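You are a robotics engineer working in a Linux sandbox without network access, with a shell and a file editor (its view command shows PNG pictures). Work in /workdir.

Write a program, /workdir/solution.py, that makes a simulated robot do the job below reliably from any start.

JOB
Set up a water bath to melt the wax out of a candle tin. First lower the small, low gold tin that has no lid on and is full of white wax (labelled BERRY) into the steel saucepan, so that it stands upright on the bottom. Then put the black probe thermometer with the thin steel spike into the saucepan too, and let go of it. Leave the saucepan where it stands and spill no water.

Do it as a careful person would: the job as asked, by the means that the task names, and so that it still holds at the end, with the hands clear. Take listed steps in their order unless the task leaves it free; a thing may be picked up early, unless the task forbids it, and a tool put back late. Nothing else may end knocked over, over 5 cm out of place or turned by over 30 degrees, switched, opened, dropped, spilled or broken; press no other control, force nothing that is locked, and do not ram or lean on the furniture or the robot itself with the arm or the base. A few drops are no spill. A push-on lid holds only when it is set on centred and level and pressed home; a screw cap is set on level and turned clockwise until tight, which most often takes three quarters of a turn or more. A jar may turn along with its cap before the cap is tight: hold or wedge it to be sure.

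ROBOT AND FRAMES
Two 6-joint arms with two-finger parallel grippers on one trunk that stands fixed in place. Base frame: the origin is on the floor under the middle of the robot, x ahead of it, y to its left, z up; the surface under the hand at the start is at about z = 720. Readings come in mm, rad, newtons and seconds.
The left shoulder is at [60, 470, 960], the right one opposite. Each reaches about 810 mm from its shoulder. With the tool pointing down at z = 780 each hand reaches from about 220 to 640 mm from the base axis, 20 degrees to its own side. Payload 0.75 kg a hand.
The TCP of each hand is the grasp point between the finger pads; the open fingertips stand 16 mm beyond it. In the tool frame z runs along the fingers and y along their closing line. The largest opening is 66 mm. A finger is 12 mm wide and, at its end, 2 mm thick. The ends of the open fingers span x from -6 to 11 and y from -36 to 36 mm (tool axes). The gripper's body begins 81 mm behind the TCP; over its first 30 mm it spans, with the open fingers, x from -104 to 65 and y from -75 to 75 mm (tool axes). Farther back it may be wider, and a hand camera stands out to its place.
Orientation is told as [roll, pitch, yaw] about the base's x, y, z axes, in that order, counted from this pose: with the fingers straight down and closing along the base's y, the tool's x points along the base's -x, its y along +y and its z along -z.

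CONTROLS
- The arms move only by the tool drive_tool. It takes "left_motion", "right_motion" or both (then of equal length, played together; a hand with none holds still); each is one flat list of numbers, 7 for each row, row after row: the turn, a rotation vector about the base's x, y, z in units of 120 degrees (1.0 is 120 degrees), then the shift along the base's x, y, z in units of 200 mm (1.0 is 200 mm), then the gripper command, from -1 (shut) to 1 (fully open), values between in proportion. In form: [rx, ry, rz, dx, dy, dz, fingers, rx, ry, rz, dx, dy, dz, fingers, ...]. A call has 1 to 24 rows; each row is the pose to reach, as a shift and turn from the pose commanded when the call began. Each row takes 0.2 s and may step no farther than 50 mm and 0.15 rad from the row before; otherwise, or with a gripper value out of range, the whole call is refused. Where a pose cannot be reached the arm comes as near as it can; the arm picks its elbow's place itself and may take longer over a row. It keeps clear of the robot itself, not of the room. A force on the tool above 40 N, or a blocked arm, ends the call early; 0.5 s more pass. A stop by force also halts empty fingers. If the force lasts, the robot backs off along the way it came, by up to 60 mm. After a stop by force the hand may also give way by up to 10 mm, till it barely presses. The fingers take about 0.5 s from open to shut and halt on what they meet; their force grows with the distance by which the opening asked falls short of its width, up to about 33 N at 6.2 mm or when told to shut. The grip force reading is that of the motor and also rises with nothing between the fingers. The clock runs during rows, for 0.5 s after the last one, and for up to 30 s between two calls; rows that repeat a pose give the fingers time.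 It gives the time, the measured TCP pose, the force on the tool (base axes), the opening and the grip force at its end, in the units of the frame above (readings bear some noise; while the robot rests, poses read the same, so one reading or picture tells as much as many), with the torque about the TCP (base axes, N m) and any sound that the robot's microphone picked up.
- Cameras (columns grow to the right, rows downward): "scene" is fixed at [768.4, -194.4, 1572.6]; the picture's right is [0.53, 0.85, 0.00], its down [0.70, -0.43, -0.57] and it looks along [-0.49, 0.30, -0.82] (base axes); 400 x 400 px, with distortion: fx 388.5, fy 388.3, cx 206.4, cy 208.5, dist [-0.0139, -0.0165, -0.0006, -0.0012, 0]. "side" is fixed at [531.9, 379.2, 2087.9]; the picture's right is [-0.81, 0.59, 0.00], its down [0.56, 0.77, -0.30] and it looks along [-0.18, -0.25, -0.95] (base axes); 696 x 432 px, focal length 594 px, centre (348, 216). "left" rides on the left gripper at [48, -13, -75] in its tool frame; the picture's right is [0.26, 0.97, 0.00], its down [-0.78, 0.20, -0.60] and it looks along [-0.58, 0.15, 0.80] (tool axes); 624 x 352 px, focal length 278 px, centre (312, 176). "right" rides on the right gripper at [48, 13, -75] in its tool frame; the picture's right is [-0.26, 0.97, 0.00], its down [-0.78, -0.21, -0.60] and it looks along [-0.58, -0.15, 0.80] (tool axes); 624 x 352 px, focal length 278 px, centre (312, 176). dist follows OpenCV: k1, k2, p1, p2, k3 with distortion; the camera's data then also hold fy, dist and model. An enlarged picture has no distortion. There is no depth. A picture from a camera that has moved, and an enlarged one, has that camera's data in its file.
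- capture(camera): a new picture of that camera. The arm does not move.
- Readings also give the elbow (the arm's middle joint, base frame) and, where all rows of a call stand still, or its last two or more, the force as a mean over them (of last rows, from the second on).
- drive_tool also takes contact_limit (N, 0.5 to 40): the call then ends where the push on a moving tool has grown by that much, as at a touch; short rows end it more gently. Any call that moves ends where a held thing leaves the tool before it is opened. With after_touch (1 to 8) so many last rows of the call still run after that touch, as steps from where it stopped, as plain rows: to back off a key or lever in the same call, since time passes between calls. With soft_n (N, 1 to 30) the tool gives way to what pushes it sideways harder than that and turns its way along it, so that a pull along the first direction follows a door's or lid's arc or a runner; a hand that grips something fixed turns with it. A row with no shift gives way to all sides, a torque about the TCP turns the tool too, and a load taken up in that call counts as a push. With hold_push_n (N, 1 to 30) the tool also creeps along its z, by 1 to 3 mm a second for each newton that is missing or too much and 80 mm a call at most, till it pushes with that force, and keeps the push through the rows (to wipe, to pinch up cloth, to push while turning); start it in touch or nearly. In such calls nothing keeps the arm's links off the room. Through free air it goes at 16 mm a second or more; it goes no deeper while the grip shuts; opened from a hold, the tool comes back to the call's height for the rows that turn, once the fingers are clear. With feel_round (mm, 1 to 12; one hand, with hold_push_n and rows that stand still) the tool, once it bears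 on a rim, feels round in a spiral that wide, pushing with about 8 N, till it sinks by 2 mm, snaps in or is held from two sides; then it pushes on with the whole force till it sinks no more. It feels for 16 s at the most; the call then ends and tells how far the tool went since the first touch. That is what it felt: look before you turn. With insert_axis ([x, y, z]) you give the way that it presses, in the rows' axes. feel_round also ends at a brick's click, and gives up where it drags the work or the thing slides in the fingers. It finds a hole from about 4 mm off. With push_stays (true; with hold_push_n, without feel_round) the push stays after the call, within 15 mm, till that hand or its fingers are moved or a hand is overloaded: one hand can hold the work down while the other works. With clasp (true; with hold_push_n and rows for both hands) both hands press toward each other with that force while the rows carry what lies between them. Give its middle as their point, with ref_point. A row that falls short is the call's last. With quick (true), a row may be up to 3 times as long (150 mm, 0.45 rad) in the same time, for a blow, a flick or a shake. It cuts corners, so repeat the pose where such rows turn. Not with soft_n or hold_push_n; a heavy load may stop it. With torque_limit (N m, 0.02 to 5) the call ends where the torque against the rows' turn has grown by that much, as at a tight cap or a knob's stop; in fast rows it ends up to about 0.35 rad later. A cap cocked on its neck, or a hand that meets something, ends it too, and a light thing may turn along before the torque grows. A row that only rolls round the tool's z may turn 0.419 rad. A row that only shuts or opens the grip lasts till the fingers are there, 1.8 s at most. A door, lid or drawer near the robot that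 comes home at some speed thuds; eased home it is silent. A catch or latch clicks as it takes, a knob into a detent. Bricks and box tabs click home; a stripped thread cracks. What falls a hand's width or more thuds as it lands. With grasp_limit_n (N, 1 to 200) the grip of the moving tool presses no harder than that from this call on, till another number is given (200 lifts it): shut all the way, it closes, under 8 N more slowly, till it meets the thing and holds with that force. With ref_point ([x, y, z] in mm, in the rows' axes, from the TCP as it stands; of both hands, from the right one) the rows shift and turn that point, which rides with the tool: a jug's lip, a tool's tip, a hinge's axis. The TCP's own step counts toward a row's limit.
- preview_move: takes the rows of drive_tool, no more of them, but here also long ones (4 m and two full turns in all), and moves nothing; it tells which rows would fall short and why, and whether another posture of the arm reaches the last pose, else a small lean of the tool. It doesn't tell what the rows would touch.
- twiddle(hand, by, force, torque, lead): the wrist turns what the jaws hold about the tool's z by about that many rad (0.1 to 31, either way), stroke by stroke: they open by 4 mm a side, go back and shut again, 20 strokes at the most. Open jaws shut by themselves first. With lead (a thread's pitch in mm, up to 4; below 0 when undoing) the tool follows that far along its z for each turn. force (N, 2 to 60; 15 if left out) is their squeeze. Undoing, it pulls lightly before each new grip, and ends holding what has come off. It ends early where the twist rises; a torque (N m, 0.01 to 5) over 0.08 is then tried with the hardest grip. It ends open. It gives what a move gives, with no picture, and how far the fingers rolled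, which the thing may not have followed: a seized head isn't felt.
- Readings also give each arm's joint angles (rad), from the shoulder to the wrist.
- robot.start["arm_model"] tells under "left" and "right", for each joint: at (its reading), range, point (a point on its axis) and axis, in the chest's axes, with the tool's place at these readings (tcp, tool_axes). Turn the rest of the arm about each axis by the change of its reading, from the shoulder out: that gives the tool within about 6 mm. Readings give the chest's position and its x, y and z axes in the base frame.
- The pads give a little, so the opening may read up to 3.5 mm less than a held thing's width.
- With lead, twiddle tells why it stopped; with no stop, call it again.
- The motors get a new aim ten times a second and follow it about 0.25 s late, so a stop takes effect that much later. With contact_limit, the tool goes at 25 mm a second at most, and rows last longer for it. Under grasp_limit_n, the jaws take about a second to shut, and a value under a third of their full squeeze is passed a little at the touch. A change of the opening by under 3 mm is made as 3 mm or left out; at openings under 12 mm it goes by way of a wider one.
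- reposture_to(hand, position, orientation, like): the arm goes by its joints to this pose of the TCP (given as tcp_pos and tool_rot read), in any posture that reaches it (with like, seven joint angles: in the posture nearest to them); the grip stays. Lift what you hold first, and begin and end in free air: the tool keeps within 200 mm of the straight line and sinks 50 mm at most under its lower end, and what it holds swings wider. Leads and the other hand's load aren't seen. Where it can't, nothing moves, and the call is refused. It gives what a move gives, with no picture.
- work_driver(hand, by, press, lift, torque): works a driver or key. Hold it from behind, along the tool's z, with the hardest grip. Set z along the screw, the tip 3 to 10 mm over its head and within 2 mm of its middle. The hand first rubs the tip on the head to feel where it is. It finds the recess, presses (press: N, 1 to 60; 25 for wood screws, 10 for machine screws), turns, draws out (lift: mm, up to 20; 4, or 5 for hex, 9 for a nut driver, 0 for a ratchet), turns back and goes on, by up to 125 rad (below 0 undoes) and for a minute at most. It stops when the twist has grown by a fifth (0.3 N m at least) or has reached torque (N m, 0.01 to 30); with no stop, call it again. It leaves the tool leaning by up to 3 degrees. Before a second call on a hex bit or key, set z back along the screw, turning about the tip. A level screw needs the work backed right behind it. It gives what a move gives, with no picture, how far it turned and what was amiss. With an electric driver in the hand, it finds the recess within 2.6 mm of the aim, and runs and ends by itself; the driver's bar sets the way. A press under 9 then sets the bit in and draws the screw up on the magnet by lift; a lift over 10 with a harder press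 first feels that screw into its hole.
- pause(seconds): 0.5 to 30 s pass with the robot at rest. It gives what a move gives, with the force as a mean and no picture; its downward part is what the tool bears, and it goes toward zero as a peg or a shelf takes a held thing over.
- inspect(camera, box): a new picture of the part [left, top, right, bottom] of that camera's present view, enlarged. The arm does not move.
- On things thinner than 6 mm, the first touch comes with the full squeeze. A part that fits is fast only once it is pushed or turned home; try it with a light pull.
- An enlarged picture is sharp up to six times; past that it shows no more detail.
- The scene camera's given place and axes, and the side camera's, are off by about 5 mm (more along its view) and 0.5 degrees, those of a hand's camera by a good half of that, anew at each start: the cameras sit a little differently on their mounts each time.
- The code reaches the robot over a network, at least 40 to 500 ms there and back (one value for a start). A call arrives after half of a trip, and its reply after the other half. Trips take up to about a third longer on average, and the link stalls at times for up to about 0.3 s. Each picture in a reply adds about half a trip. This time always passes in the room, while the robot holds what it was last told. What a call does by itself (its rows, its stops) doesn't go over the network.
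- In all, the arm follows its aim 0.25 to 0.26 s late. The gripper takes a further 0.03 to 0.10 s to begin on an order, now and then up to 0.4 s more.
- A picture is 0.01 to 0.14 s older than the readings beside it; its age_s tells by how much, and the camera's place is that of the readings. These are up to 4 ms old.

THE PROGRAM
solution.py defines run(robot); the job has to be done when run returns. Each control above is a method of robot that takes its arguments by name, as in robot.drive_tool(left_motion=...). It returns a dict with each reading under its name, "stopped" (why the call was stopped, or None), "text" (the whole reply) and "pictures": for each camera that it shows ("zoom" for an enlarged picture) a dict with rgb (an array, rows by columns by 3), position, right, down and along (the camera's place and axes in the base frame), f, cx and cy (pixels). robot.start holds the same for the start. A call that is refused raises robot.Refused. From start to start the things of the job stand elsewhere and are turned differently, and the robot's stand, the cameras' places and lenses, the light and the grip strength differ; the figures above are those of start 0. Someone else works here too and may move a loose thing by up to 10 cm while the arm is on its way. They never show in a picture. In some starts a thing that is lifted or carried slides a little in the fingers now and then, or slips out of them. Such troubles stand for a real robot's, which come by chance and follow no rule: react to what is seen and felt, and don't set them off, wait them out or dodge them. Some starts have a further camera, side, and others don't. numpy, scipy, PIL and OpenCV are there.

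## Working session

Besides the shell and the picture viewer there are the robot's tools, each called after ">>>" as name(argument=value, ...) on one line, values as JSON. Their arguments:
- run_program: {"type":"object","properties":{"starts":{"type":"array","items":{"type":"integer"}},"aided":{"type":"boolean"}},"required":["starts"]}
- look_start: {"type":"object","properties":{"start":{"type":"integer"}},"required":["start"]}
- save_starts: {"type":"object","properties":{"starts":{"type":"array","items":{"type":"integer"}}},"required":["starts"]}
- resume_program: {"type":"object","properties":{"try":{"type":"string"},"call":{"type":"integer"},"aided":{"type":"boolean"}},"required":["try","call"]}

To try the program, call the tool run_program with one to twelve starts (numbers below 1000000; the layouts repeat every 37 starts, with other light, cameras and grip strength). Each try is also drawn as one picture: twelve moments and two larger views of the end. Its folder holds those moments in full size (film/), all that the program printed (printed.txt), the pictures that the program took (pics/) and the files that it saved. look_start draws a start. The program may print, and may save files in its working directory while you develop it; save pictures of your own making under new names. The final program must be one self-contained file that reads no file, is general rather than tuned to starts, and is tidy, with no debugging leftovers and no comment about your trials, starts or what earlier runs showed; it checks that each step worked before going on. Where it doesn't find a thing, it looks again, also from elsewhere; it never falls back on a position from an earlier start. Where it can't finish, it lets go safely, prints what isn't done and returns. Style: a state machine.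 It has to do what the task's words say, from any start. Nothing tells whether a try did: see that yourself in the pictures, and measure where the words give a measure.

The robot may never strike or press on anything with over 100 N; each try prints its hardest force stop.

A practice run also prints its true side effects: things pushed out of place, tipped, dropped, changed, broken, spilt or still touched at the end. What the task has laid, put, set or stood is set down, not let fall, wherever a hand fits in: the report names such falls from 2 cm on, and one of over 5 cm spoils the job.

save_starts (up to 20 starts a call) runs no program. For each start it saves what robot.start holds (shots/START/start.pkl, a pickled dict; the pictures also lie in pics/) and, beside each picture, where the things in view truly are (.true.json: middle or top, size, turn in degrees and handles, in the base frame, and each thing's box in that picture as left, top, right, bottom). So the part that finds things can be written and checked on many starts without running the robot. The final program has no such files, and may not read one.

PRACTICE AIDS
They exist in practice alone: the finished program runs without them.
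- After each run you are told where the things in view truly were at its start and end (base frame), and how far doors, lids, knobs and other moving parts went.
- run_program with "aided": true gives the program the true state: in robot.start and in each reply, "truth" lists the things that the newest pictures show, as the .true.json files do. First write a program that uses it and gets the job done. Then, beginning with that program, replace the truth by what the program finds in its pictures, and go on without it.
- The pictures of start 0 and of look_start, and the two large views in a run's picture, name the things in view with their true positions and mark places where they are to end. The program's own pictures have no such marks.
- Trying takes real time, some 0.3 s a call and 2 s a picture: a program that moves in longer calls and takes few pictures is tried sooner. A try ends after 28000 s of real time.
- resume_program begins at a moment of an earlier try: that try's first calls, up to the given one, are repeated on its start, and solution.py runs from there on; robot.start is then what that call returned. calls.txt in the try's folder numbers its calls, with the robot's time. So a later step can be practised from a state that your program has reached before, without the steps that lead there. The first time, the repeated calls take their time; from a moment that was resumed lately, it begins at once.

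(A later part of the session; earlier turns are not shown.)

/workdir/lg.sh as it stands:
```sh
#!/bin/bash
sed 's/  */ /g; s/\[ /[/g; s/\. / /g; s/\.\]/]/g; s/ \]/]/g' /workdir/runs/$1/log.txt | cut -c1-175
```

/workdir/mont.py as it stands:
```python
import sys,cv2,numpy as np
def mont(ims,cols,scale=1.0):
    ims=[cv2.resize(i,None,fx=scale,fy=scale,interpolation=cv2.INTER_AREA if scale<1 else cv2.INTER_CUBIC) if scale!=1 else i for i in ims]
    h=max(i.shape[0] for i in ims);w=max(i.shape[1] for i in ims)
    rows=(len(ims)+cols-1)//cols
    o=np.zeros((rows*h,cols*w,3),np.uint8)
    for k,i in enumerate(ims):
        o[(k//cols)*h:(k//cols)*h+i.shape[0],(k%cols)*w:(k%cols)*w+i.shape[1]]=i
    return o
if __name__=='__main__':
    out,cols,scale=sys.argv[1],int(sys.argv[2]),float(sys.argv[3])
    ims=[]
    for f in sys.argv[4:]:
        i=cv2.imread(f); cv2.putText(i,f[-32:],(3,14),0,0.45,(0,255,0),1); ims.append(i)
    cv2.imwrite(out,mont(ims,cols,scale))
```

>>> run_program(starts=[95,81,82,83,84,85,88,89,90,91,92,93])

```text
start 95: the program ran to its end; ended at 151 s after 133 calls; force stops 0; side effects: none; picture: runs/016_start95/film.png
truly, at the start (base frame, mm): candle tin middle [401.0, -42.0, 738.0], turned 165.0 degrees; saucepan top [314.0, 120.0, 726.0], turned 92.0 degrees; probe thermometer middle [357.0, -145.0, 728.0], turned -156.0 degrees; saucepan middle [312.0, 192.0, 763.0], turned 92.0 degrees; thermometer hold button middle [392.0, -129.0, 738.0], slid to -0.0 (shut 0.0, open 1.0); tin lid middle [300.0, -300.0, 726.0], turned -90.0 degrees; crumpled tissue middle [505.0, 24.0, 729.0], its own corners [[478.0, 60.0, 726.0], [484.0, -3.0, 720.0], [532.0, -6.0, 720.0], [526.0, 49.0, 721.0]], 61% lying open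; scale power button middle [607.0, -133.0, 744.0], slid to -0.0 (shut 0.0, open 1.0); scale tare button middle [609.0, -150.0, 744.0], slid to -0.0 (shut 0.0, open 1.0); scale light button middle [612.0, -167.0, 744.0], slid to -0.0 (shut 0.0, open 1.0); lighter middle [594.0, 68.0, 726.0], turned -60.0 degrees; paper tissue middle [565.0, -287.0, 720.0], its own corners [[493.0, -274.0, 720.0], [547.0, -358.0, 720.0], [636.0, -301.0, 720.0], [583.0, -217.0, 720.0]], 100% lying open; notebook cover middle [538.0, -340.0, 726.0], turned to -0.0 degrees (shut 0.0, open 178.0); notebook middle [538.0, -340.0, 723.0], turned -76.0 degrees
truly, at the end (base frame, mm): candle tin middle [290.0, 109.0, 744.0], turned 104.0 degrees; saucepan top [314.0, 120.0, 726.0], turned 92.0 degrees; probe thermometer middle [316.0, 133.0, 773.0], turned -41.0 degrees; saucepan middle [312.0, 192.0, 763.0], turned 92.0 degrees; tin lid middle [300.0, -300.0, 726.0], turned -90.0 degrees; thermometer power button middle [269.0, 174.0, 818.0], slid to -0.0 (shut 0.0, open 1.0); spoon middle [490.0, -485.0, 729.0], turned 6.0 degrees; thermometer hold button middle [293.0, 152.0, 800.0], slid to -0.0 (shut 0.0, open 1.0); fresh tissue middle [479.0, -600.0, 721.0], its own corners [[430.0, -545.0, 721.0], [420.0, -644.0, 720.0], [523.0, -655.0, 720.0], [532.0, -556.0, 720.0]], 100% lying open; notebook cover middle [538.0, -340.0, 726.0], turned to -0.0 degrees (shut 0.0, open 178.0); notebook middle [538.0, -340.0, 723.0], turned -76.0 degrees; gas knob middle [493.0, 558.0, 644.0], turned to -0.0 degrees (shut 0.0, open -120.0)
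truly, parts that move: thermometer hold button slides from 0 (shut) to 1 (open) mm: -0 at the start, -0 to -0 on the way, -0 at the end; scale power button slides from 0 (shut) to 1 (open) mm: -0 at the start, -0 to -0 on the way, -0 at the end; scale tare button slides from 0 (shut) to 1 (open) mm: -0 at the start, -0 to -0 on the way, -0 at the end; scale light button slides from 0 (shut) to 1 (open) mm: -0 at the start, -0 to -0 on the way, -0 at the end; notebook cover turns from 0 (shut) to 178 (open) degrees: -0 at the start, -0 to -0 on the way, -0 at the end; thermometer power button slides from 0 (shut) to 1 (open) mm: -0 at the start, -0 to -0 on the way, -0 at the end; gas knob turns from 0 (shut) to -120 (open) degrees: -0 at the start, -0 to -0 on the way, -0 at the end; lighter button slides from 0 (shut) to 4 (open) mm: -0 at the start, -0 to -0 on the way, -0 at the end
Done: the tin stands in the saucepan and the thermometer leans in it.
t151 surveys 1 approaches 4 grasps 3

start 81: the program ran to its end; ended at 133 s after 118 calls; force stops 0; side effects: none; picture: runs/016_start81/film.png
truly, at the start (base frame, mm): candle tin middle [344.0, -40.0, 738.0], turned -165.0 degrees; saucepan top [449.0, 208.0, 726.0], turned 167.0 degrees; probe thermometer middle [509.0, -76.0, 728.0], turned -1.0 degrees; saucepan middle [379.0, 224.0, 763.0], turned 167.0 degrees; tin lid middle [400.0, -300.0, 726.0], turned -90.0 degrees; crumpled tissue middle [605.0, 24.0, 729.0], its own corners [[578.0, 60.0, 726.0], [584.0, -3.0, 720.0], [632.0, -6.0, 720.0], [626.0, 49.0, 721.0]], 61% lying open
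truly, at the end (base frame, mm): candle tin middle [463.0, 185.0, 744.0], turned -159.0 degrees; saucepan top [449.0, 208.0, 726.0], turned 167.0 degrees; probe thermometer middle [439.0, 211.0, 773.0], turned 31.0 degrees; saucepan middle [379.0, 224.0, 763.0], turned 167.0 degrees; thermometer power button middle [386.0, 178.0, 817.0], slid to -0.0 (shut 0.0, open 1.0); tin lid middle [400.0, -300.0, 726.0], turned -90.0 degrees; thermometer hold button middle [415.0, 194.0, 800.0], slid to -0.0 (shut 0.0, open 1.0)
truly, parts that move: thermometer power button slides from 0 (shut) to 1 (open) mm: -0 at the start, -0 to -0 on the way, -0 at the end; thermometer hold button slides from 0 (shut) to 1 (open) mm: -0 at the start, -0 to -0 on the way, -0 at the end; scale power button slides from 0 (shut) to 1 (open) mm: -0 at the start, -0 to -0 on the way, -0 at the end; scale tare button slides from 0 (shut) to 1 (open) mm: -0 at the start, -0 to -0 on the way, -0 at the end; scale light button slides from 0 (shut) to 1 (open) mm: -0 at the start, -0 to -0 on the way, -0 at the end; notebook cover turns from 0 (shut) to 178 (open) degrees: -0 at the start, -0 to -0 on the way, -0 at the end; gas knob turns from 0 (shut) to -120 (open) degrees: -0 at the start, -0 to -0 on the way, -0 at the end; lighter button slides from 0 (shut) to 4 (open) mm: -0 at the start, -0 to -0 on the way, -0 at the end
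Done: the tin stands in the saucepan and the thermometer leans in it.
t133 surveys 1 approaches 3 grasps 3

start 82: the program ran to its end; ended at 197 s after 166 calls; force stops 0; side effects: none; picture: runs/016_start82/film.png
truly, at the start (base frame, mm): candle tin middle [318.0, -148.0, 738.0], turned 86.0 degrees; saucepan top [334.0, 189.0, 726.0], turned -16.0 degrees; probe thermometer middle [512.0, -171.0, 728.0], turned 86.0 degrees; saucepan middle [403.0, 169.0, 763.0], turned -16.0 degrees; tin lid middle [400.0, -350.0, 726.0], turned -90.0 degrees; crumpled tissue middle [605.0, -26.0, 729.0], its own corners [[578.0, 10.0, 726.0], [584.0, -53.0, 720.0], [632.0, -56.0, 720.0], [626.0, -1.0, 721.0]], 61% lying open
truly, at the end (base frame, mm): candle tin middle [323.0, 213.0, 744.0], turned 43.0 degrees; saucepan top [334.0, 189.0, 726.0], turned -16.0 degrees; probe thermometer middle [334.0, 173.0, 773.0], turned 28.0 degrees; saucepan middle [403.0, 169.0, 763.0], turned -16.0 degrees; tin lid middle [400.0, -350.0, 726.0], turned -90.0 degrees; thermometer hold button middle [307.0, 161.0, 800.0], slid to -0.0 (shut 0.0, open 1.0); thermometer power button middle [279.0, 145.0, 819.0], slid to -0.0 (shut 0.0, open 1.0)
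truly, parts that move: thermometer hold button slides from 0 (shut) to 1 (open) mm: -0 at the start, -0 to -0 on the way, -0 at the end; thermometer power button slides from 0 (shut) to 1 (open) mm: -0 at the start, -0 to -0 on the way, -0 at the end; scale power button slides from 0 (shut) to 1 (open) mm: -0 at the start, -0 to -0 on the way, -0 at the end; scale tare button slides from 0 (shut) to 1 (open) mm: -0 at the start, -0 to -0 on the way, -0 at the end; notebook cover turns from 0 (shut) to 178 (open) degrees: -0 at the start, -0 to -0 on the way, -0 at the end; scale light button slides from 0 (shut) to 1 (open) mm: -0 at the start, -0 to -0 on the way, -0 at the end; lighter button slides from 0 (shut) to 4 (open) mm: -0 at the start, -0 to -0 on the way, -0 at the end; gas knob turns from 0 (shut) to -120 (open) degrees: -0 at the start, -0 to -0 on the way, -0 at the end
Done: the tin stands in the saucepan and the thermometer leans in it.
t197 surveys 1 approaches 6 grasps 4

start 83: the program ran to its end; ended at 181 s after 166 calls; force stops 0; side effects: none; picture: runs/016_start83/film.png
truly, at the start (base frame, mm): candle tin middle [539.0, -113.0, 738.0], turned 93.0 degrees; saucepan top [451.0, 203.0, 726.0], turned -167.0 degrees; probe thermometer middle [366.0, -144.0, 728.0], turned -163.0 degrees; saucepan middle [381.0, 187.0, 763.0], turned -167.0 degrees; fresh tissue middle [579.0, -600.0, 721.0], its own corners [[530.0, -545.0, 721.0], [520.0, -644.0, 720.0], [623.0, -655.0, 720.0], [632.0, -556.0, 720.0]], 100% lying open; spoon middle [590.0, -485.0, 729.0], turned 6.0 degrees; tongs middle [665.0, -875.0, 735.0], turned 4.0 degrees
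truly, at the end (base frame, mm): candle tin middle [439.0, 229.0, 744.0], turned 82.0 degrees; saucepan top [451.0, 203.0, 726.0], turned -167.0 degrees; probe thermometer middle [452.0, 191.0, 773.0], turned 38.0 degrees; saucepan middle [381.0, 187.0, 763.0], turned -167.0 degrees; tin lid middle [400.0, -300.0, 726.0], turned -90.0 degrees; thermometer power button middle [402.0, 154.0, 818.0], slid to -0.0 (shut 0.0, open 1.0); thermometer hold button middle [428.0, 174.0, 800.0], slid to -0.0 (shut 0.0, open 1.0)
truly, parts that move: scale power button slides from 0 (shut) to 1 (open) mm: -0 at the start, -0 to -0 on the way, -0 at the end; scale tare button slides from 0 (shut) to 1 (open) mm: -0 at the start, -0 to -0 on the way, -0 at the end; scale light button slides from 0 (shut) to 1 (open) mm: -0 at the start, -0 to -0 on the way, -0 at the end; notebook cover turns from 0 (shut) to 178 (open) degrees: -0 at the start, -0 to -0 on the way, -0 at the end; thermometer hold button slides from 0 (shut) to 1 (open) mm: -0 at the start, -0 to -0 on the way, -0 at the end; lighter button slides from 0 (shut) to 4 (open) mm: -0 at the start, -0 to -0 on the way, -0 at the end; thermometer power button slides from 0 (shut) to 1 (open) mm: -0 at the start, -0 to -0 on the way, -0 at the end; gas knob turns from 0 (shut) to -120 (open) degrees: -0 at the start, -0 to -0 on the way, -0 at the end
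Done: the tin stands in the saucepan and the thermometer leans in it.
t180 surveys 1 approaches 4 grasps 4

start 84: the program ran to its end; ended at 237 s after 204 calls; force stops 0; side effects: none; picture: runs/016_start84/film.png
truly, at the start (base frame, mm): candle tin middle [424.0, -122.0, 738.0], turned 42.0 degrees; saucepan top [442.0, 162.0, 726.0], turned 150.0 degrees; probe thermometer middle [265.0, -175.0, 728.0], turned 144.0 degrees; saucepan middle [380.0, 198.0, 763.0], turned 150.0 degrees; tin lid middle [400.0, -350.0, 726.0], turned -90.0 degrees
truly, at the end (base frame, mm): candle tin middle [435.0, 195.0, 744.0], turned -104.0 degrees; saucepan top [438.0, 166.0, 726.0], turned 150.0 degrees; probe thermometer middle [431.0, 153.0, 773.0], turned -2.0 degrees; saucepan middle [376.0, 201.0, 763.0], turned 150.0 degrees; tin lid middle [400.0, -350.0, 726.0], turned -90.0 degrees; thermometer power button middle [369.0, 155.0, 818.0], slid to -0.0 (shut 0.0, open 1.0); thermometer hold button middle [402.0, 154.0, 800.0], slid to -0.0 (shut 0.0, open 1.0)
truly, parts that move: thermometer hold button slides from 0 (shut) to 1 (open) mm: -0 at the start, -0 to -0 on the way, -0 at the end; thermometer power button slides from 0 (shut) to 1 (open) mm: -0 at the start, -0 to -0 on the way, -0 at the end; scale power button slides from 0 (shut) to 1 (open) mm: -0 at the start, -0 to -0 on the way, -0 at the end; scale tare button slides from 0 (shut) to 1 (open) mm: -0 at the start, -0 to -0 on the way, -0 at the end; scale light button slides from 0 (shut) to 1 (open) mm: -0 at the start, -0 to -0 on the way, -0 at the end; notebook cover turns from 0 (shut) to 178 (open) degrees: -0 at the start, -0 to -0 on the way,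 -0 at the end; lighter button slides from 0 (shut) to 4 (open) mm: -0 at the start, -0 to -0 on the way, -0 at the end
Done: the tin stands in the saucepan and the thermometer leans in it.
t237 surveys 1 approaches 7 grasps 5

start 85: the program ran to its end; ended at 209 s after 166 calls; force stops 0; side effects: none; picture: runs/016_start85/film.png
truly, at the start (base frame, mm): candle tin middle [430.0, -115.0, 738.0], turned -91.0 degrees; saucepan top [362.0, 213.0, 726.0], turned -112.0 degrees; probe thermometer middle [423.0, -270.0, 728.0], turned -97.0 degrees; saucepan middle [335.0, 146.0, 763.0], turned -112.0 degrees; tin lid middle [350.0, -300.0, 726.0], turned -90.0 degrees; crumpled tissue middle [555.0, 24.0, 729.0], its own corners [[528.0, 60.0, 726.0], [534.0, -3.0, 720.0], [582.0, -6.0, 720.0], [576.0, 49.0, 721.0]], 61% lying open; scale power button middle [657.0, -133.0, 744.0], slid to -0.0 (shut 0.0, open 1.0); scale tare button middle [660.0, -150.0, 744.0], slid to -0.0 (shut 0.0, open 1.0); scale light button middle [662.0, -167.0, 744.0], slid to -0.0 (shut 0.0, open 1.0); paper tissue middle [615.0, -287.0, 720.0], its own corners [[543.0, -273.0, 720.0], [597.0, -358.0, 720.0], [687.0, -301.0, 720.0], [633.0, -216.0, 720.0]], 100% lying open; notebook cover middle [588.0, -340.0, 726.0], turned to -0.0 degrees (shut 0.0, open 178.0); lighter middle [644.0, 68.0, 726.0], turned -60.0 degrees; notebook middle [588.0, -340.0, 723.0], turned -75.0 degrees
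truly, at the end (base frame, mm): candle tin middle [372.0, 236.0, 744.0], turned 75.0 degrees; saucepan top [362.0, 213.0, 726.0], turned -112.0 degrees; probe thermometer middle [351.0, 203.0, 773.0], turned -19.0 degrees; saucepan middle [335.0, 146.0, 763.0], turned -112.0 degrees; thermometer power button middle [293.0, 225.0, 818.0], slid to -0.0 (shut 0.0, open 1.0); thermometer hold button middle [324.0, 215.0, 800.0], slid to -0.0 (shut 0.0, open 1.0); tin lid middle [350.0, -300.0, 726.0], turned -90.0 degrees; spoon middle [540.0, -485.0, 729.0], turned 6.0 degrees; fresh tissue middle [529.0, -600.0, 721.0], its own corners [[481.0, -545.0, 721.0], [470.0, -644.0, 720.0], [573.0, -655.0, 720.0], [582.0, -555.0, 720.0]], 100% lying open
truly, parts that move: scale power button slides from 0 (shut) to 1 (open) mm: -0 at the start, -0 to -0 on the way, -0 at the end; scale tare button slides from 0 (shut) to 1 (open) mm: -0 at the start, -0 to -0 on the way, -0 at the end; scale light button slides from 0 (shut) to 1 (open) mm: -0 at the start, -0 to -0 on the way, -0 at the end; notebook cover turns from 0 (shut) to 178 (open) degrees: -0 at the start, -0 to -0 on the way, -0 at the end; thermometer power button slides from 0 (shut) to 1 (open) mm: -0 at the start, -0 to -0 on the way, -0 at the end; thermometer hold button slides from 0 (shut) to 1 (open) mm: -0 at the start, -0 to -0 on the way, -0 at the end; lighter button slides from 0 (shut) to 4 (open) mm: -0 at the start, -0 to -0 on the way, -0 at the end; gas knob turns from 0 (shut) to -120 (open) degrees: -0 at the start, -0 to -0 on the way, -0 at the end
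Done: the tin stands in the saucepan and the thermometer leans in it.
t209 surveys 1 approaches 5 grasps 4

start 88: the program ran to its end; ended at 179 s after 172 calls; force stops 0; side effects: none; picture: runs/016_start88/film.png
truly, at the start (base frame, mm): candle tin middle [404.0, -119.0, 738.0], turned -152.0 degrees; saucepan top [448.0, 64.0, 726.0], turned 169.0 degrees; probe thermometer middle [524.0, -175.0, 728.0], turned 75.0 degrees; saucepan middle [377.0, 77.0, 763.0], turned 169.0 degrees; tin lid middle [400.0, -350.0, 726.0], turned -90.0 degrees; crumpled tissue middle [605.0, -26.0, 729.0], its own corners [[578.0, 10.0, 726.0], [584.0, -53.0, 720.0], [632.0, -56.0, 720.0], [626.0, -1.0, 721.0]], 61% lying open
truly, at the end (base frame, mm): candle tin middle [442.0, 93.0, 744.0], turned -150.0 degrees; saucepan top [458.0, 67.0, 726.0], turned 171.0 degrees; probe thermometer middle [456.0, 54.0, 773.0], turned 27.0 degrees; saucepan middle [386.0, 79.0, 763.0], turned 171.0 degrees; tin lid middle [400.0, -350.0, 726.0], turned -90.0 degrees
truly, parts that move: thermometer hold button slides from 0 (shut) to 1 (open) mm: -0 at the start, -0 to -0 on the way, -0 at the end; thermometer power button slides from 0 (shut) to 1 (open) mm: -0 at the start, -0 to -0 on the way, -0 at the end; scale power button slides from 0 (shut) to 1 (open) mm: -0 at the start, -0 to -0 on the way, -0 at the end; scale tare button slides from 0 (shut) to 1 (open) mm: -0 at the start, -0 to -0 on the way, -0 at the end; scale light button slides from 0 (shut) to 1 (open) mm: -0 at the start, -0 to -0 on the way, -0 at the end; notebook cover turns from 0 (shut) to 178 (open) degrees: -0 at the start, -0 to -0 on the way, -0 at the end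; lighter button slides from 0 (shut) to 4 (open) mm: -0 at the start, -0 to -0 on the way, -0 at the end
Done: the tin stands in the saucepan and the thermometer leans in it.
t179 surveys 1 approaches 5 grasps 4

start 89: the program ran to its end; ended at 129 s after 91 calls; force stops 0; side effects: none; picture: runs/016_start89/film.png
truly, at the start (base frame, mm): candle tin middle [239.0, -55.0, 738.0], turned -180.0 degrees; saucepan top [301.0, 218.0, 726.0], turned 8.0 degrees; probe thermometer middle [317.0, -19.0, 728.0], turned 105.0 degrees; saucepan middle [372.0, 228.0, 763.0], turned 8.0 degrees; crumpled tissue middle [555.0, 24.0, 729.0], its own corners [[528.0, 60.0, 726.0], [534.0, -3.0, 720.0], [582.0, -6.0, 720.0], [576.0, 49.0, 721.0]], 61% lying open; tin lid middle [350.0, -300.0, 726.0], turned -90.0 degrees; black pen middle [702.0, 210.0, 725.0], turned 111.0 degrees; scale power button middle [657.0, -133.0, 744.0], slid to -0.0 (shut 0.0, open 1.0); scale tare button middle [659.0, -150.0, 744.0], slid to -0.0 (shut 0.0, open 1.0); lighter middle [644.0, 68.0, 726.0], turned -60.0 degrees; scale light button middle [662.0, -167.0, 744.0], slid to -0.0 (shut 0.0, open 1.0)
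truly, at the end (base frame, mm): candle tin middle [192.0, -128.0, 738.0], turned 177.0 degrees; saucepan top [301.0, 218.0, 726.0], turned 8.0 degrees; probe thermometer middle [317.0, -19.0, 728.0], turned 105.0 degrees; saucepan middle [372.0, 228.0, 763.0], turned 8.0 degrees; tin lid middle [350.0, -300.0, 726.0], turned -90.0 degrees; fresh tissue middle [529.0, -600.0, 721.0], its own corners [[480.0, -545.0, 721.0], [470.0, -644.0, 720.0], [573.0, -655.0, 720.0], [582.0, -556.0, 720.0]], 100% lying open; spoon middle [540.0, -485.0, 729.0], turned 6.0 degrees; notebook cover middle [588.0, -340.0, 726.0], turned to -0.0 degrees (shut 0.0, open 178.0); notebook middle [588.0, -340.0, 723.0], turned -76.0 degrees
truly, parts that move: scale power button slides from 0 (shut) to 1 (open) mm: -0 at the start, -0 to -0 on the way, -0 at the end; scale tare button slides from 0 (shut) to 1 (open) mm: -0 at the start, -0 to -0 on the way, -0 at the end; scale light button slides from 0 (shut) to 1 (open) mm: -0 at the start, -0 to -0 on the way, -0 at the end; thermometer hold button slides from 0 (shut) to 1 (open) mm: -0 at the start, -0 to -0 on the way, -0 at the end; thermometer power button slides from 0 (shut) to 1 (open) mm: -0 at the start, -0 to -0 on the way, -0 at the end; notebook cover turns from 0 (shut) to 178 (open) degrees: -0 at the start, -0 to -0 on the way, -0 at the end; gas knob turns from 0 (shut) to -120 (open) degrees: -0 at the start, -0 to -0 on the way, -0 at the end; lighter button slides from 0 (shut) to 4 (open) mm: -0 at the start, -0 to -0 on the way, -0 at the end
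Not done: not seen to be in the saucepan: candle tin, thermometer
t127 surveys 4 approaches 1 grasps 0 search search recover search search recover search search

start 90: the program ran to its end; ended at 331 s after 279 calls; force stops 0; side effects: none; picture: runs/016_start90/film.png
truly, at the start (base frame, mm): candle tin middle [360.0, -64.0, 738.0], turned -84.0 degrees; saucepan top [388.0, 163.0, 726.0], turned 105.0 degrees; probe thermometer middle [230.0, -146.0, 728.0], turned 134.0 degrees; saucepan middle [370.0, 233.0, 763.0], turned 105.0 degrees; tin lid middle [350.0, -300.0, 726.0], turned -90.0 degrees; crumpled tissue middle [555.0, 24.0, 729.0], its own corners [[528.0, 60.0, 726.0], [534.0, -3.0, 720.0], [582.0, -6.0, 720.0], [576.0, 49.0, 721.0]], 61% lying open
truly, at the end (base frame, mm): candle tin middle [387.0, 194.0, 744.0], turned -142.0 degrees; saucepan top [388.0, 164.0, 726.0], turned 105.0 degrees; probe thermometer middle [380.0, 156.0, 773.0], turned -7.0 degrees; saucepan middle [369.0, 233.0, 763.0], turned 105.0 degrees; tin lid middle [350.0, -300.0, 726.0], turned -90.0 degrees; fresh tissue middle [529.0, -600.0, 721.0], its own corners [[480.0, -545.0, 721.0], [470.0, -644.0, 720.0], [573.0, -655.0, 720.0], [582.0, -556.0, 720.0]], 100% lying open; spoon middle [540.0, -485.0, 729.0], turned 6.0 degrees
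truly, parts that move: thermometer hold button slides from 0 (shut) to 1 (open) mm: -0 at the start, -0 to -0 on the way, -0 at the end; thermometer power button slides from 0 (shut) to 1 (open) mm: -0 at the start, -0 to -0 on the way, -0 at the end; scale power button slides from 0 (shut) to 1 (open) mm: -0 at the start, -0 to -0 on the way, -0 at the end; scale tare button slides from 0 (shut) to 1 (open) mm: -0 at the start, -0 to -0 on the way, -0 at the end; scale light button slides from 0 (shut) to 1 (open) mm: -0 at the start, -0 to -0 on the way, -0 at the end; notebook cover turns from 0 (shut) to 178 (open) degrees: -0 at the start, -0 to -0 on the way, -0 at the end
Done: the tin stands in the saucepan and the thermometer leans in it.
t330 surveys 4 approaches 8 grasps 8 lost search lost recover search put_back lost recover search

start 91: the program ran to its end; ended at 164 s after 149 calls; force stops 0; side effects: none; picture: runs/016_start91/film.png
truly, at the start (base frame, mm): candle tin middle [465.0, -107.0, 738.0], turned 89.0 degrees; saucepan top [400.0, 150.0, 726.0], turned 90.0 degrees; probe thermometer middle [296.0, -55.0, 728.0], turned 139.0 degrees; saucepan middle [400.0, 222.0, 763.0], turned 90.0 degrees; tin lid middle [350.0, -300.0, 726.0], turned -90.0 degrees; crumpled tissue middle [555.0, 24.0, 729.0], its own corners [[528.0, 60.0, 726.0], [534.0, -3.0, 720.0], [582.0, -6.0, 720.0], [576.0, 49.0, 721.0]], 61% lying open; black pen middle [702.0, 210.0, 725.0], turned 111.0 degrees; lighter middle [644.0, 68.0, 726.0], turned -60.0 degrees; scale power button middle [657.0, -133.0, 744.0], slid to -0.0 (shut 0.0, open 1.0); scale tare button middle [660.0, -150.0, 744.0], slid to -0.0 (shut 0.0, open 1.0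); scale light button middle [662.0, -167.0, 744.0], slid to -0.0 (shut 0.0, open 1.0); notebook cover middle [588.0, -340.0, 726.0], turned to -0.0 degrees (shut 0.0, open 178.0); paper tissue middle [615.0, -287.0, 720.0], its own corners [[543.0, -273.0, 720.0], [597.0, -358.0, 720.0], [687.0, -301.0, 720.0], [633.0, -216.0, 720.0]], 100% lying open; notebook middle [588.0, -340.0, 723.0], turned -75.0 degrees
truly, at the end (base frame, mm): candle tin middle [391.0, 174.0, 744.0], turned 103.0 degrees; saucepan top [400.0, 150.0, 726.0], turned 90.0 degrees; probe thermometer middle [398.0, 137.0, 773.0], turned 23.0 degrees; saucepan middle [400.0, 222.0, 763.0], turned 90.0 degrees; tin lid middle [350.0, -300.0, 726.0], turned -90.0 degrees; spoon middle [540.0, -485.0, 729.0], turned 6.0 degrees; thermometer power button middle [340.0, 113.0, 818.0], slid to -0.0 (shut 0.0, open 1.0); fresh tissue middle [529.0, -600.0, 721.0], its own corners [[481.0, -545.0, 721.0], [470.0, -644.0, 720.0], [573.0, -655.0, 720.0], [582.0, -555.0, 720.0]], 100% lying open; thermometer hold button middle [370.0, 126.0, 800.0], slid to -0.0 (shut 0.0, open 1.0)
truly, parts that move: scale power button slides from 0 (shut) to 1 (open) mm: -0 at the start, -0 to -0 on the way, -0 at the end; scale tare button slides from 0 (shut) to 1 (open) mm: -0 at the start, -0 to -0 on the way, -0 at the end; scale light button slides from 0 (shut) to 1 (open) mm: -0 at the start, -0 to -0 on the way, -0 at the end; notebook cover turns from 0 (shut) to 178 (open) degrees: -0 at the start, -0 to -0 on the way, -0 at the end; thermometer power button slides from 0 (shut) to 1 (open) mm: -0 at the start, -0 to -0 on the way, -0 at the end; thermometer hold button slides from 0 (shut) to 1 (open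) mm: -0 at the start, -0 to -0 on the way, -0 at the end; lighter button slides from 0 (shut) to 4 (open) mm: -0 at the start, -0 to -0 on the way, -0 at the end
Done: the tin stands in the saucepan and the thermometer leans in it.
t164 surveys 1 approaches 4 grasps 4

start 92: the program ran to its end; ended at 179 s after 168 calls; force stops 0; side effects: none; picture: runs/016_start92/film.png
truly, at the start (base frame, mm): candle tin middle [409.0, -79.0, 738.0], turned -17.0 degrees; saucepan top [448.0, 114.0, 726.0], turned 179.0 degrees; probe thermometer middle [342.0, -228.0, 728.0], turned -166.0 degrees; saucepan middle [376.0, 115.0, 763.0], turned 179.0 degrees; thermometer hold button middle [380.0, -218.0, 738.0], slid to -0.0 (shut 0.0, open 1.0); tin lid middle [350.0, -350.0, 726.0], turned -90.0 degrees; crumpled tissue middle [555.0, -26.0, 729.0], its own corners [[528.0, 10.0, 726.0], [534.0, -53.0, 720.0], [582.0, -56.0, 720.0], [576.0, -1.0, 721.0]], 61% lying open
truly, at the end (base frame, mm): candle tin middle [447.0, 146.0, 744.0], turned -63.0 degrees; saucepan top [447.0, 115.0, 726.0], turned 180.0 degrees; probe thermometer middle [446.0, 103.0, 773.0], turned 27.0 degrees; saucepan middle [375.0, 115.0, 763.0], turned 180.0 degrees; tin lid middle [350.0, -350.0, 726.0], turned -90.0 degrees; spoon middle [540.0, -535.0, 729.0], turned 6.0 degrees; notebook cover middle [588.0, -390.0, 726.0], turned to -0.0 degrees (shut 0.0, open 178.0); notebook middle [588.0, -390.0, 723.0], turned -76.0 degrees; fresh tissue middle [529.0, -650.0, 721.0], its own corners [[480.0, -595.0, 721.0], [470.0, -694.0, 720.0], [572.0, -705.0, 720.0], [582.0, -606.0, 720.0]], 100% lying open
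truly, parts that move: thermometer hold button slides from 0 (shut) to 1 (open) mm: -0 at the start, -0 to -0 on the way, -0 at the end; thermometer power button slides from 0 (shut) to 1 (open) mm: -0 at the start, -0 to -0 on the way, -0 at the end; scale power button slides from 0 (shut) to 1 (open) mm: -0 at the start, -0 to -0 on the way, -0 at the end; scale tare button slides from 0 (shut) to 1 (open) mm: -0 at the start, -0 to -0 on the way, -0 at the end; scale light button slides from 0 (shut) to 1 (open) mm: -0 at the start, -0 to -0 on the way, -0 at the end; lighter button slides from 0 (shut) to 4 (open) mm: -0 at the start, -0 to -0 on the way, -0 at the end; notebook cover turns from 0 (shut) to 178 (open) degrees: -0 at the start, -0 to -0 on the way, -0 at the end
Done: the tin stands in the saucepan and the thermometer leans in it.
t179 surveys 1 approaches 5 grasps 4

start 93: the program ran to its end; ended at 194 s after 178 calls; force stops 0; side effects: none; picture: runs/016_start93/film.png
truly, at the start (base frame, mm): candle tin middle [509.0, -118.0, 738.0], turned 17.0 degrees; saucepan top [437.0, 131.0, 726.0], turned 150.0 degrees; probe thermometer middle [313.0, -119.0, 728.0], turned 86.0 degrees; saucepan middle [375.0, 167.0, 763.0], turned 150.0 degrees; tin lid middle [400.0, -350.0, 726.0], turned -90.0 degrees; crumpled tissue middle [605.0, -26.0, 729.0], its own corners [[578.0, 10.0, 726.0], [584.0, -53.0, 720.0], [632.0, -56.0, 720.0], [626.0, -1.0, 721.0]], 61% lying open
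truly, at the end (base frame, mm): candle tin middle [434.0, 158.0, 744.0], turned 79.0 degrees; saucepan top [437.0, 131.0, 726.0], turned 150.0 degrees; probe thermometer middle [429.0, 117.0, 773.0], turned -1.0 degrees; saucepan middle [374.0, 167.0, 763.0], turned 150.0 degrees; tin lid middle [400.0, -350.0, 726.0], turned -90.0 degrees; thermometer power button middle [367.0, 118.0, 818.0], slid to -0.0 (shut 0.0, open 1.0); thermometer hold button middle [400.0, 118.0, 800.0], slid to -0.0 (shut 0.0, open 1.0)
truly, parts that move: thermometer hold button slides from 0 (shut) to 1 (open) mm: -0 at the start, -0 to -0 on the way, -0 at the end; thermometer power button slides from 0 (shut) to 1 (open) mm: -0 at the start, -0 to -0 on the way, -0 at the end; scale power button slides from 0 (shut) to 1 (open) mm: -0 at the start, -0 to -0 on the way, -0 at the end; scale tare button slides from 0 (shut) to 1 (open) mm: -0 at the start, -0 to -0 on the way, -0 at the end; scale light button slides from 0 (shut) to 1 (open) mm: -0 at the start, -0 to -0 on the way, -0 at the end; notebook cover turns from 0 (shut) to 178 (open) degrees: -0 at the start, -0 to -0 on the way, -0 at the end; lighter button slides from 0 (shut) to 4 (open) mm: -0 at the start, -0 to -0 on the way, -0 at the end
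Done: the tin stands in the saucepan and the thermometer leans in it.
t194 surveys 1 approaches 6 grasps 4
```

```bash
cd /workdir && ./lg.sh 016_start89 | grep -E "==|fit" | head -70; cd runs/016_start89; python3 ../../mont.py /workdir/v/m.png 3 1.0 o003.jpg o008.jpg o009.jpg o010.jpg o011.jpg o012.jpg; ls pics | head -30
```

```text
== survey t0
 fit o004 sauce ok sup 0.44 seen 1.00 [298.7 221.8 720] d [-1.3 -0.2 0] n [0 0] yaw 0
 fit o005 candl ok sup 0.65 seen 1.00 [232.9 -53.2 720] d [-2.6 0.8 0] n [0 0] yaw 0
 fit o006 therm ok sup 0.81 seen 1.00 [327.2 -70.5 720] d [-4.8 -0.5 0] n [0 0] yaw 105
== plan t0
== view_pan t8 left candle tin cost 7.2 src [232.9 -53.2 720] hold [5.9 0.8 24.6] [-4 15 0.5] place [310.7 242.5 726] -105 skew [0 0 0]
 fit o008 sauce ok sup 0.80 seen 0.70 [282.8 223 720.4] d [-15.9 1.2 0.4] n [5 1.5] yaw 8
== plan t11 left candle tin cost 7.2 src [232.9 -53.2 720] hold [5.9 0.8 24.6] [-4 15 0.5] place [310.7 242.5 726] -105 skew [5 -1.7 0]
== approach t11 left candle tin cost 8.0 src [232.9 -53.2 720] hold [5 0.8 25.1] [-4 10 0.3] place [300.8 240.3 731.6] -105 skew [5 -1.7 0]
 fit o009 candl ok sup 0.84 seen 1.00 [241.6 -50.2 730.6] d [8.7 3 10.6] n [0 0] yaw 0
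 fit o010 candl ok sup 0.76 seen 1.00 [242.2 -51.5 727.6] d [0.7 -1.3 -3] n [-0.9 -0.9] yaw -0
 fit o010 candl ok sup 0.76 seen 1.00 [242.3 -51.5 727.6] d [0.7 0.2 -3.1] n [-1 -0.8] yaw -0
 fit o011 candl NO sup 0.00 seen 1.00 [240.7 -53 727.9] d [0 0 0] n [0 0] yaw 0
 fit o011 candl NO sup 0.00 seen 0.22 [273.7 49 727.9] d [0 0 0] n [0 0] yaw 0
 fit o011 candl NO sup 0.00 seen 0.19 [287.2 -153.5 727.9] d [0 0 0] n [0 0] yaw 0
== search t23 left candle tin cost 8.0 src [240.7 -53 727.9] hold [5 0.8 25.1] [-4 10 0.3] place [300.8 240.3 731.6] -105 skew [3.8 -2.2 0]
== survey t28 left candle tin cost 8.0 src [240.7 -53 727.9] hold [5 0.8 25.1] [-4 10 0.3] place [300.8 240.3 731.6] -105 skew [3.8 -2.2 0]
 fit o013 candl ok sup 0.70 seen 1.00 [185.6 -127.2 720] d [-1.9 0.3 0] n [0 0] yaw 0
== plan t28 left candle tin cost 8.0 src [240.7 -53 727.9] hold [5 0.8 25.1] [-4 10 0.3] place [300.8 240.3 731.6] -105 skew [3.8 -2.2 0]
== search t28 left candle tin cost 8.0 src [240.7 -53 727.9] hold [5 0.8 25.1] [-4 10 0.3] place [300.8 240.3 731.6] -105 skew [3.8 -2.2 0]
 fit o015 candl NO sup 0.33 seen 1.00 [570.8 -475.7 706.8] d [35.3 -9.2 -13.2] n [-9.8 -4.5] yaw -0
 fit o015 candl NO sup 0.45 seen 0.25 [482.7 -536.9 721.7] d [1.2 -2.9 1.7] n [-1 -1.4] yaw -0
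 fit o015 candl NO sup 0.24 seen 0.24 [326.3 -248.4 720.6] d [0.8 0.6 0.6] n [-0.5 0.5] yaw 0
 fit o016 candl NO sup 0.33 seen 1.00 [637.2 -294.9 714.8] d [8.7 -2.4 -5.2] n [-1.2 0.3] yaw 0
 fit o016 candl NO sup 0.30 seen 1.00 [616.1 -340.5 734.4] d [-15.4 1.5 14.4] n [4.6 4] yaw -0
 fit o016 candl NO sup 0.14 seen 0.76 [481 -539.6 706.6] d [10 -17.6 -13.4] n [-4.1 0.3] yaw 0
 fit o017 candl NO sup 0.45 seen 0.49 [606.9 -265.7 719.1] d [0.9 -2.7 -0.9] n [-2.1 -0.8] yaw -0
 fit o017 candl NO sup 0.15 seen 1.00 [689.9 -208.1 728.1] d [-9.1 0.9 8.1] n [0 4.5] yaw -0
 fit o017 candl NO sup 0.23 seen 1.00 [600.2 -157.9 731] d [-4.3 7.6 11] n [-5.7 2.5] yaw 0
 fit o018 candl NO sup 0.21 seen 0.92 [501.9 -11.5 728.5] d [-8.1 2.5 8.5] n [-2.8 -4.6] yaw -0
 fit o018 candl NO sup 0.00 seen 0.20 [441 -297.5 720] d [0 0 0] n [0 0] yaw 0
 fit o018 candl NO sup 0.79 seen 0.26 [319.1 -271.3 718.1] d [-3.4 2.2 -1.9] n [0.4 -4] yaw 0
 fit o019 candl NO sup 0.14 seen 1.00 [405.9 403.5 741.7] d [-24.6 -10.5 21.7] n [0.2 -0.4] yaw 0
 fit o019 candl NO sup 0.26 seen 1.00 [487.3 421.1 703.2] d [26.8 8.6 -16.8] n [-0.4 -1] yaw -0
 fit o019 candl NO sup 0.10 seen 1.00 [396.9 400.2 729.9] d [0.9 -4.8 9.9] n [-0.7 -0.5] yaw -0
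 fit o020 candl NO sup 0.14 seen 0.85 [496.1 392.3 729.1] d [-4.9 -6.7 9.1] n [-0 -0.3] yaw -0
 fit o020 candl NO sup 0.15 seen 1.00 [531.6 399.6 725.3] d [0.6 -6.9 5.3] n [0.1 -0.5] yaw 0
 fit o020 candl NO sup 0.01 seen 0.80 [469.9 404.6 720] d [0.4 -0.4 -0] n [0 -0] yaw 0
 fit o021 candl NO sup 0.22 seen 0.60 [538.8 51.2 726.4] d [-2.7 -4.8 6.4] n [-1.2 0.4] yaw 0
 fit o021 candl NO sup 0.23 seen 0.73 [468.6 294.6 714.7] d [-3.9 0.1 -5.3] n [-1.4 -0.2] yaw -0
 fit o021 candl NO sup 0.29 seen 1.00 [658.9 80.4 689.5] d [33.4 -5.6 -30.5] n [3.2 5.1] yaw -0
 fit o022 candl NO sup 0.19 seen 1.00 [540.4 63.4 705.8] d [21.4 -3.1 -14.2] n [0.5 1.1] yaw -0
 fit o022 candl NO sup 0.01 seen 0.51 [191 297.3 721.2] d [0.5 2.8 1.2] n [-0 0] yaw 0
 fit o022 candl NO sup 0.08 seen 0.99 [255.7 184.2 729.5] d [3.7 0.7 9.5] n [0.3 0.2] yaw -0
== recover t61 left candle tin cost 8.0 src [240.7 -53 727.9] hold [5 0.8 25.1] [-4 10 0.3] place [300.8 240.3 731.6] -105 skew [3.8 -2.2 0]
 fit o023 sauce ok sup 0.82 seen 0.74 [297.5 221.6 725.5] d [-3.3 -6.7 -0.1] n [0.9 1.1] yaw 8
 fit o023 candl NO sup 0.05 seen 0.68 [268.3 153.3 732.7] d [0.4 4.1 0.3] n [-0.4 0.4] yaw 0
 fit o023 candl NO sup 0.02 seen 0.85 [234.9 189.8 733] d [-4.5 6.2 0.6] n [-0.2 0.2] yaw 0
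 fit o023 candl NO sup 0.04 seen 0.86 [237.8 228.1 732.7] d [8.8 8.4 0.2] n [0.1 0.1] yaw -0
 fit o024 sauce ok sup 0.63 seen 0.71 [299.7 222.1 723.7] d [-1.2 -3.6 -2.7] n [-1.4 1.3] yaw 8
 fit o024 sauce ok sup 0.62 seen 0.71 [299.7 222.2 723.7] d [1.8 -3.5 -2.8] n [-1.4 1.2] yaw 0
 fit o024 candl NO sup 0.02 seen 0.98 [328.7 161.5 730.9] d [14.8 9.6 0.8] n [-0.2 -0] yaw -0
 fit o024 candl NO sup 0.04 seen 0.96 [239.8 185.7 730.4] d [0.8 9.7 0.2] n [0.1 0.1] yaw -0
 fit o024 candl NO sup 0.00 seen 0.82 [276 163 730.1] d [1 -1 0] n [0 -0] yaw 0
 fit o025 sauce ok sup 0.83 seen 0.77 [301.4 226.7 721.1] d [7 -0.2 -3.1] n [1 -0.5] yaw 8
 fit o025 candl NO sup 0.00 seen 0.71 [261.5 196.3 728.3] d [0 0 0] n [0 0] yaw 0
 fit o025 candl NO sup 0.04 seen 1.00 [238.3 250.8 729] d [0.8 -3.9 0.6] n [0.2 -0] yaw 0
 fit o025 candl NO sup 0.03 seen 1.00 [290.7 295.1 728.9] d [0.7 -6.1 0.6] n [-0.2 -0.2] yaw -0
== search t73 left candle tin cost 8.0 src [240.7 -53 727.9] hold [5 0.8 25.1] [-4 10 0.3] place [300.8 240.3 731.6] -105 skew [5.1 -1.1 0]
== survey t76 left candle tin cost 8.0 src [240.7 -53 727.9] hold [5 0.8 25.1] [-4 10 0.3] place [300.8 240.3 731.6] -105 skew [5.1 -1.1 0]
 fit o027 candl ok sup 0.68 seen 1.00 [185.6 -127.2 720] d [-1.9 0.3 0] n [0 0] yaw 0
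== plan t76 left candle tin cost 8.0 src [240.7 -53 727.9] hold [5 0.8 25.1] [-4 10 0.3] place [300.8 240.3 731.6] -105 skew [5.1 -1.1 0]
== search t76 left candle tin cost 8.0 src [240.7 -53 727.9] hold [5 0.8 25.1] [-4 10 0.3] place [300.8 240.3 731.6] -105 skew [5.1 -1.1 0]
 fit o029 candl NO sup 0.32 seen 1.00 [564.5 -473.3 711.2] d [29 -5.3 -8.8] n [-9.6 -4.6] yaw -0
 fit o029 candl NO sup 0.43 seen 0.24 [485.4 -538 721.9] d [0.9 -2.5 1.9] n [-0.1 -0.2] yaw -0
 fit o029 candl NO sup 0.18 seen 0.23 [321.6 -248.9 721.2] d [3.6 0.1 1.2] n [-0.5 0.6] yaw 0
 fit o030 candl NO sup 0.29 seen 1.00 [627.4 -296.8 722.7] d [-1.1 -2.8 2.7] n [-0 -0.2] yaw -0
 fit o030 candl NO sup 0.30 seen 1.00 [612.5 -340.8 737] d [-19 2.7 17] n [4.8 3.8] yaw -0
 fit o030 candl NO sup 0.13 seen 0.80 [479.3 -537.4 709.7] d [8.3 -13.9 -10.3] n [-3.5 -0] yaw -0
 fit o031 candl NO sup 0.50 seen 0.46 [606.3 -265.3 719.6] d [0.3 -2.3 -0.4] n [-2.9 -1.8] yaw -0
000_left.json
000_left.png
000_right.json
000_right.png
000_scene.json
000_scene.png
000_side.json
000_side.png
001_scene.json
001_scene.png
002_zoom.json
002_zoom.png
003_zoom.json
003_zoom.png
004_zoom.json
004_zoom.png
005_side.json
005_side.png
009_left.json
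009_left.png
013_left.json
013_left.png
015_left.json
015_left.png
018_left.json
018_left.png
024_scene.json
024_scene.png
025_zoom.json
025_zoom.png
```

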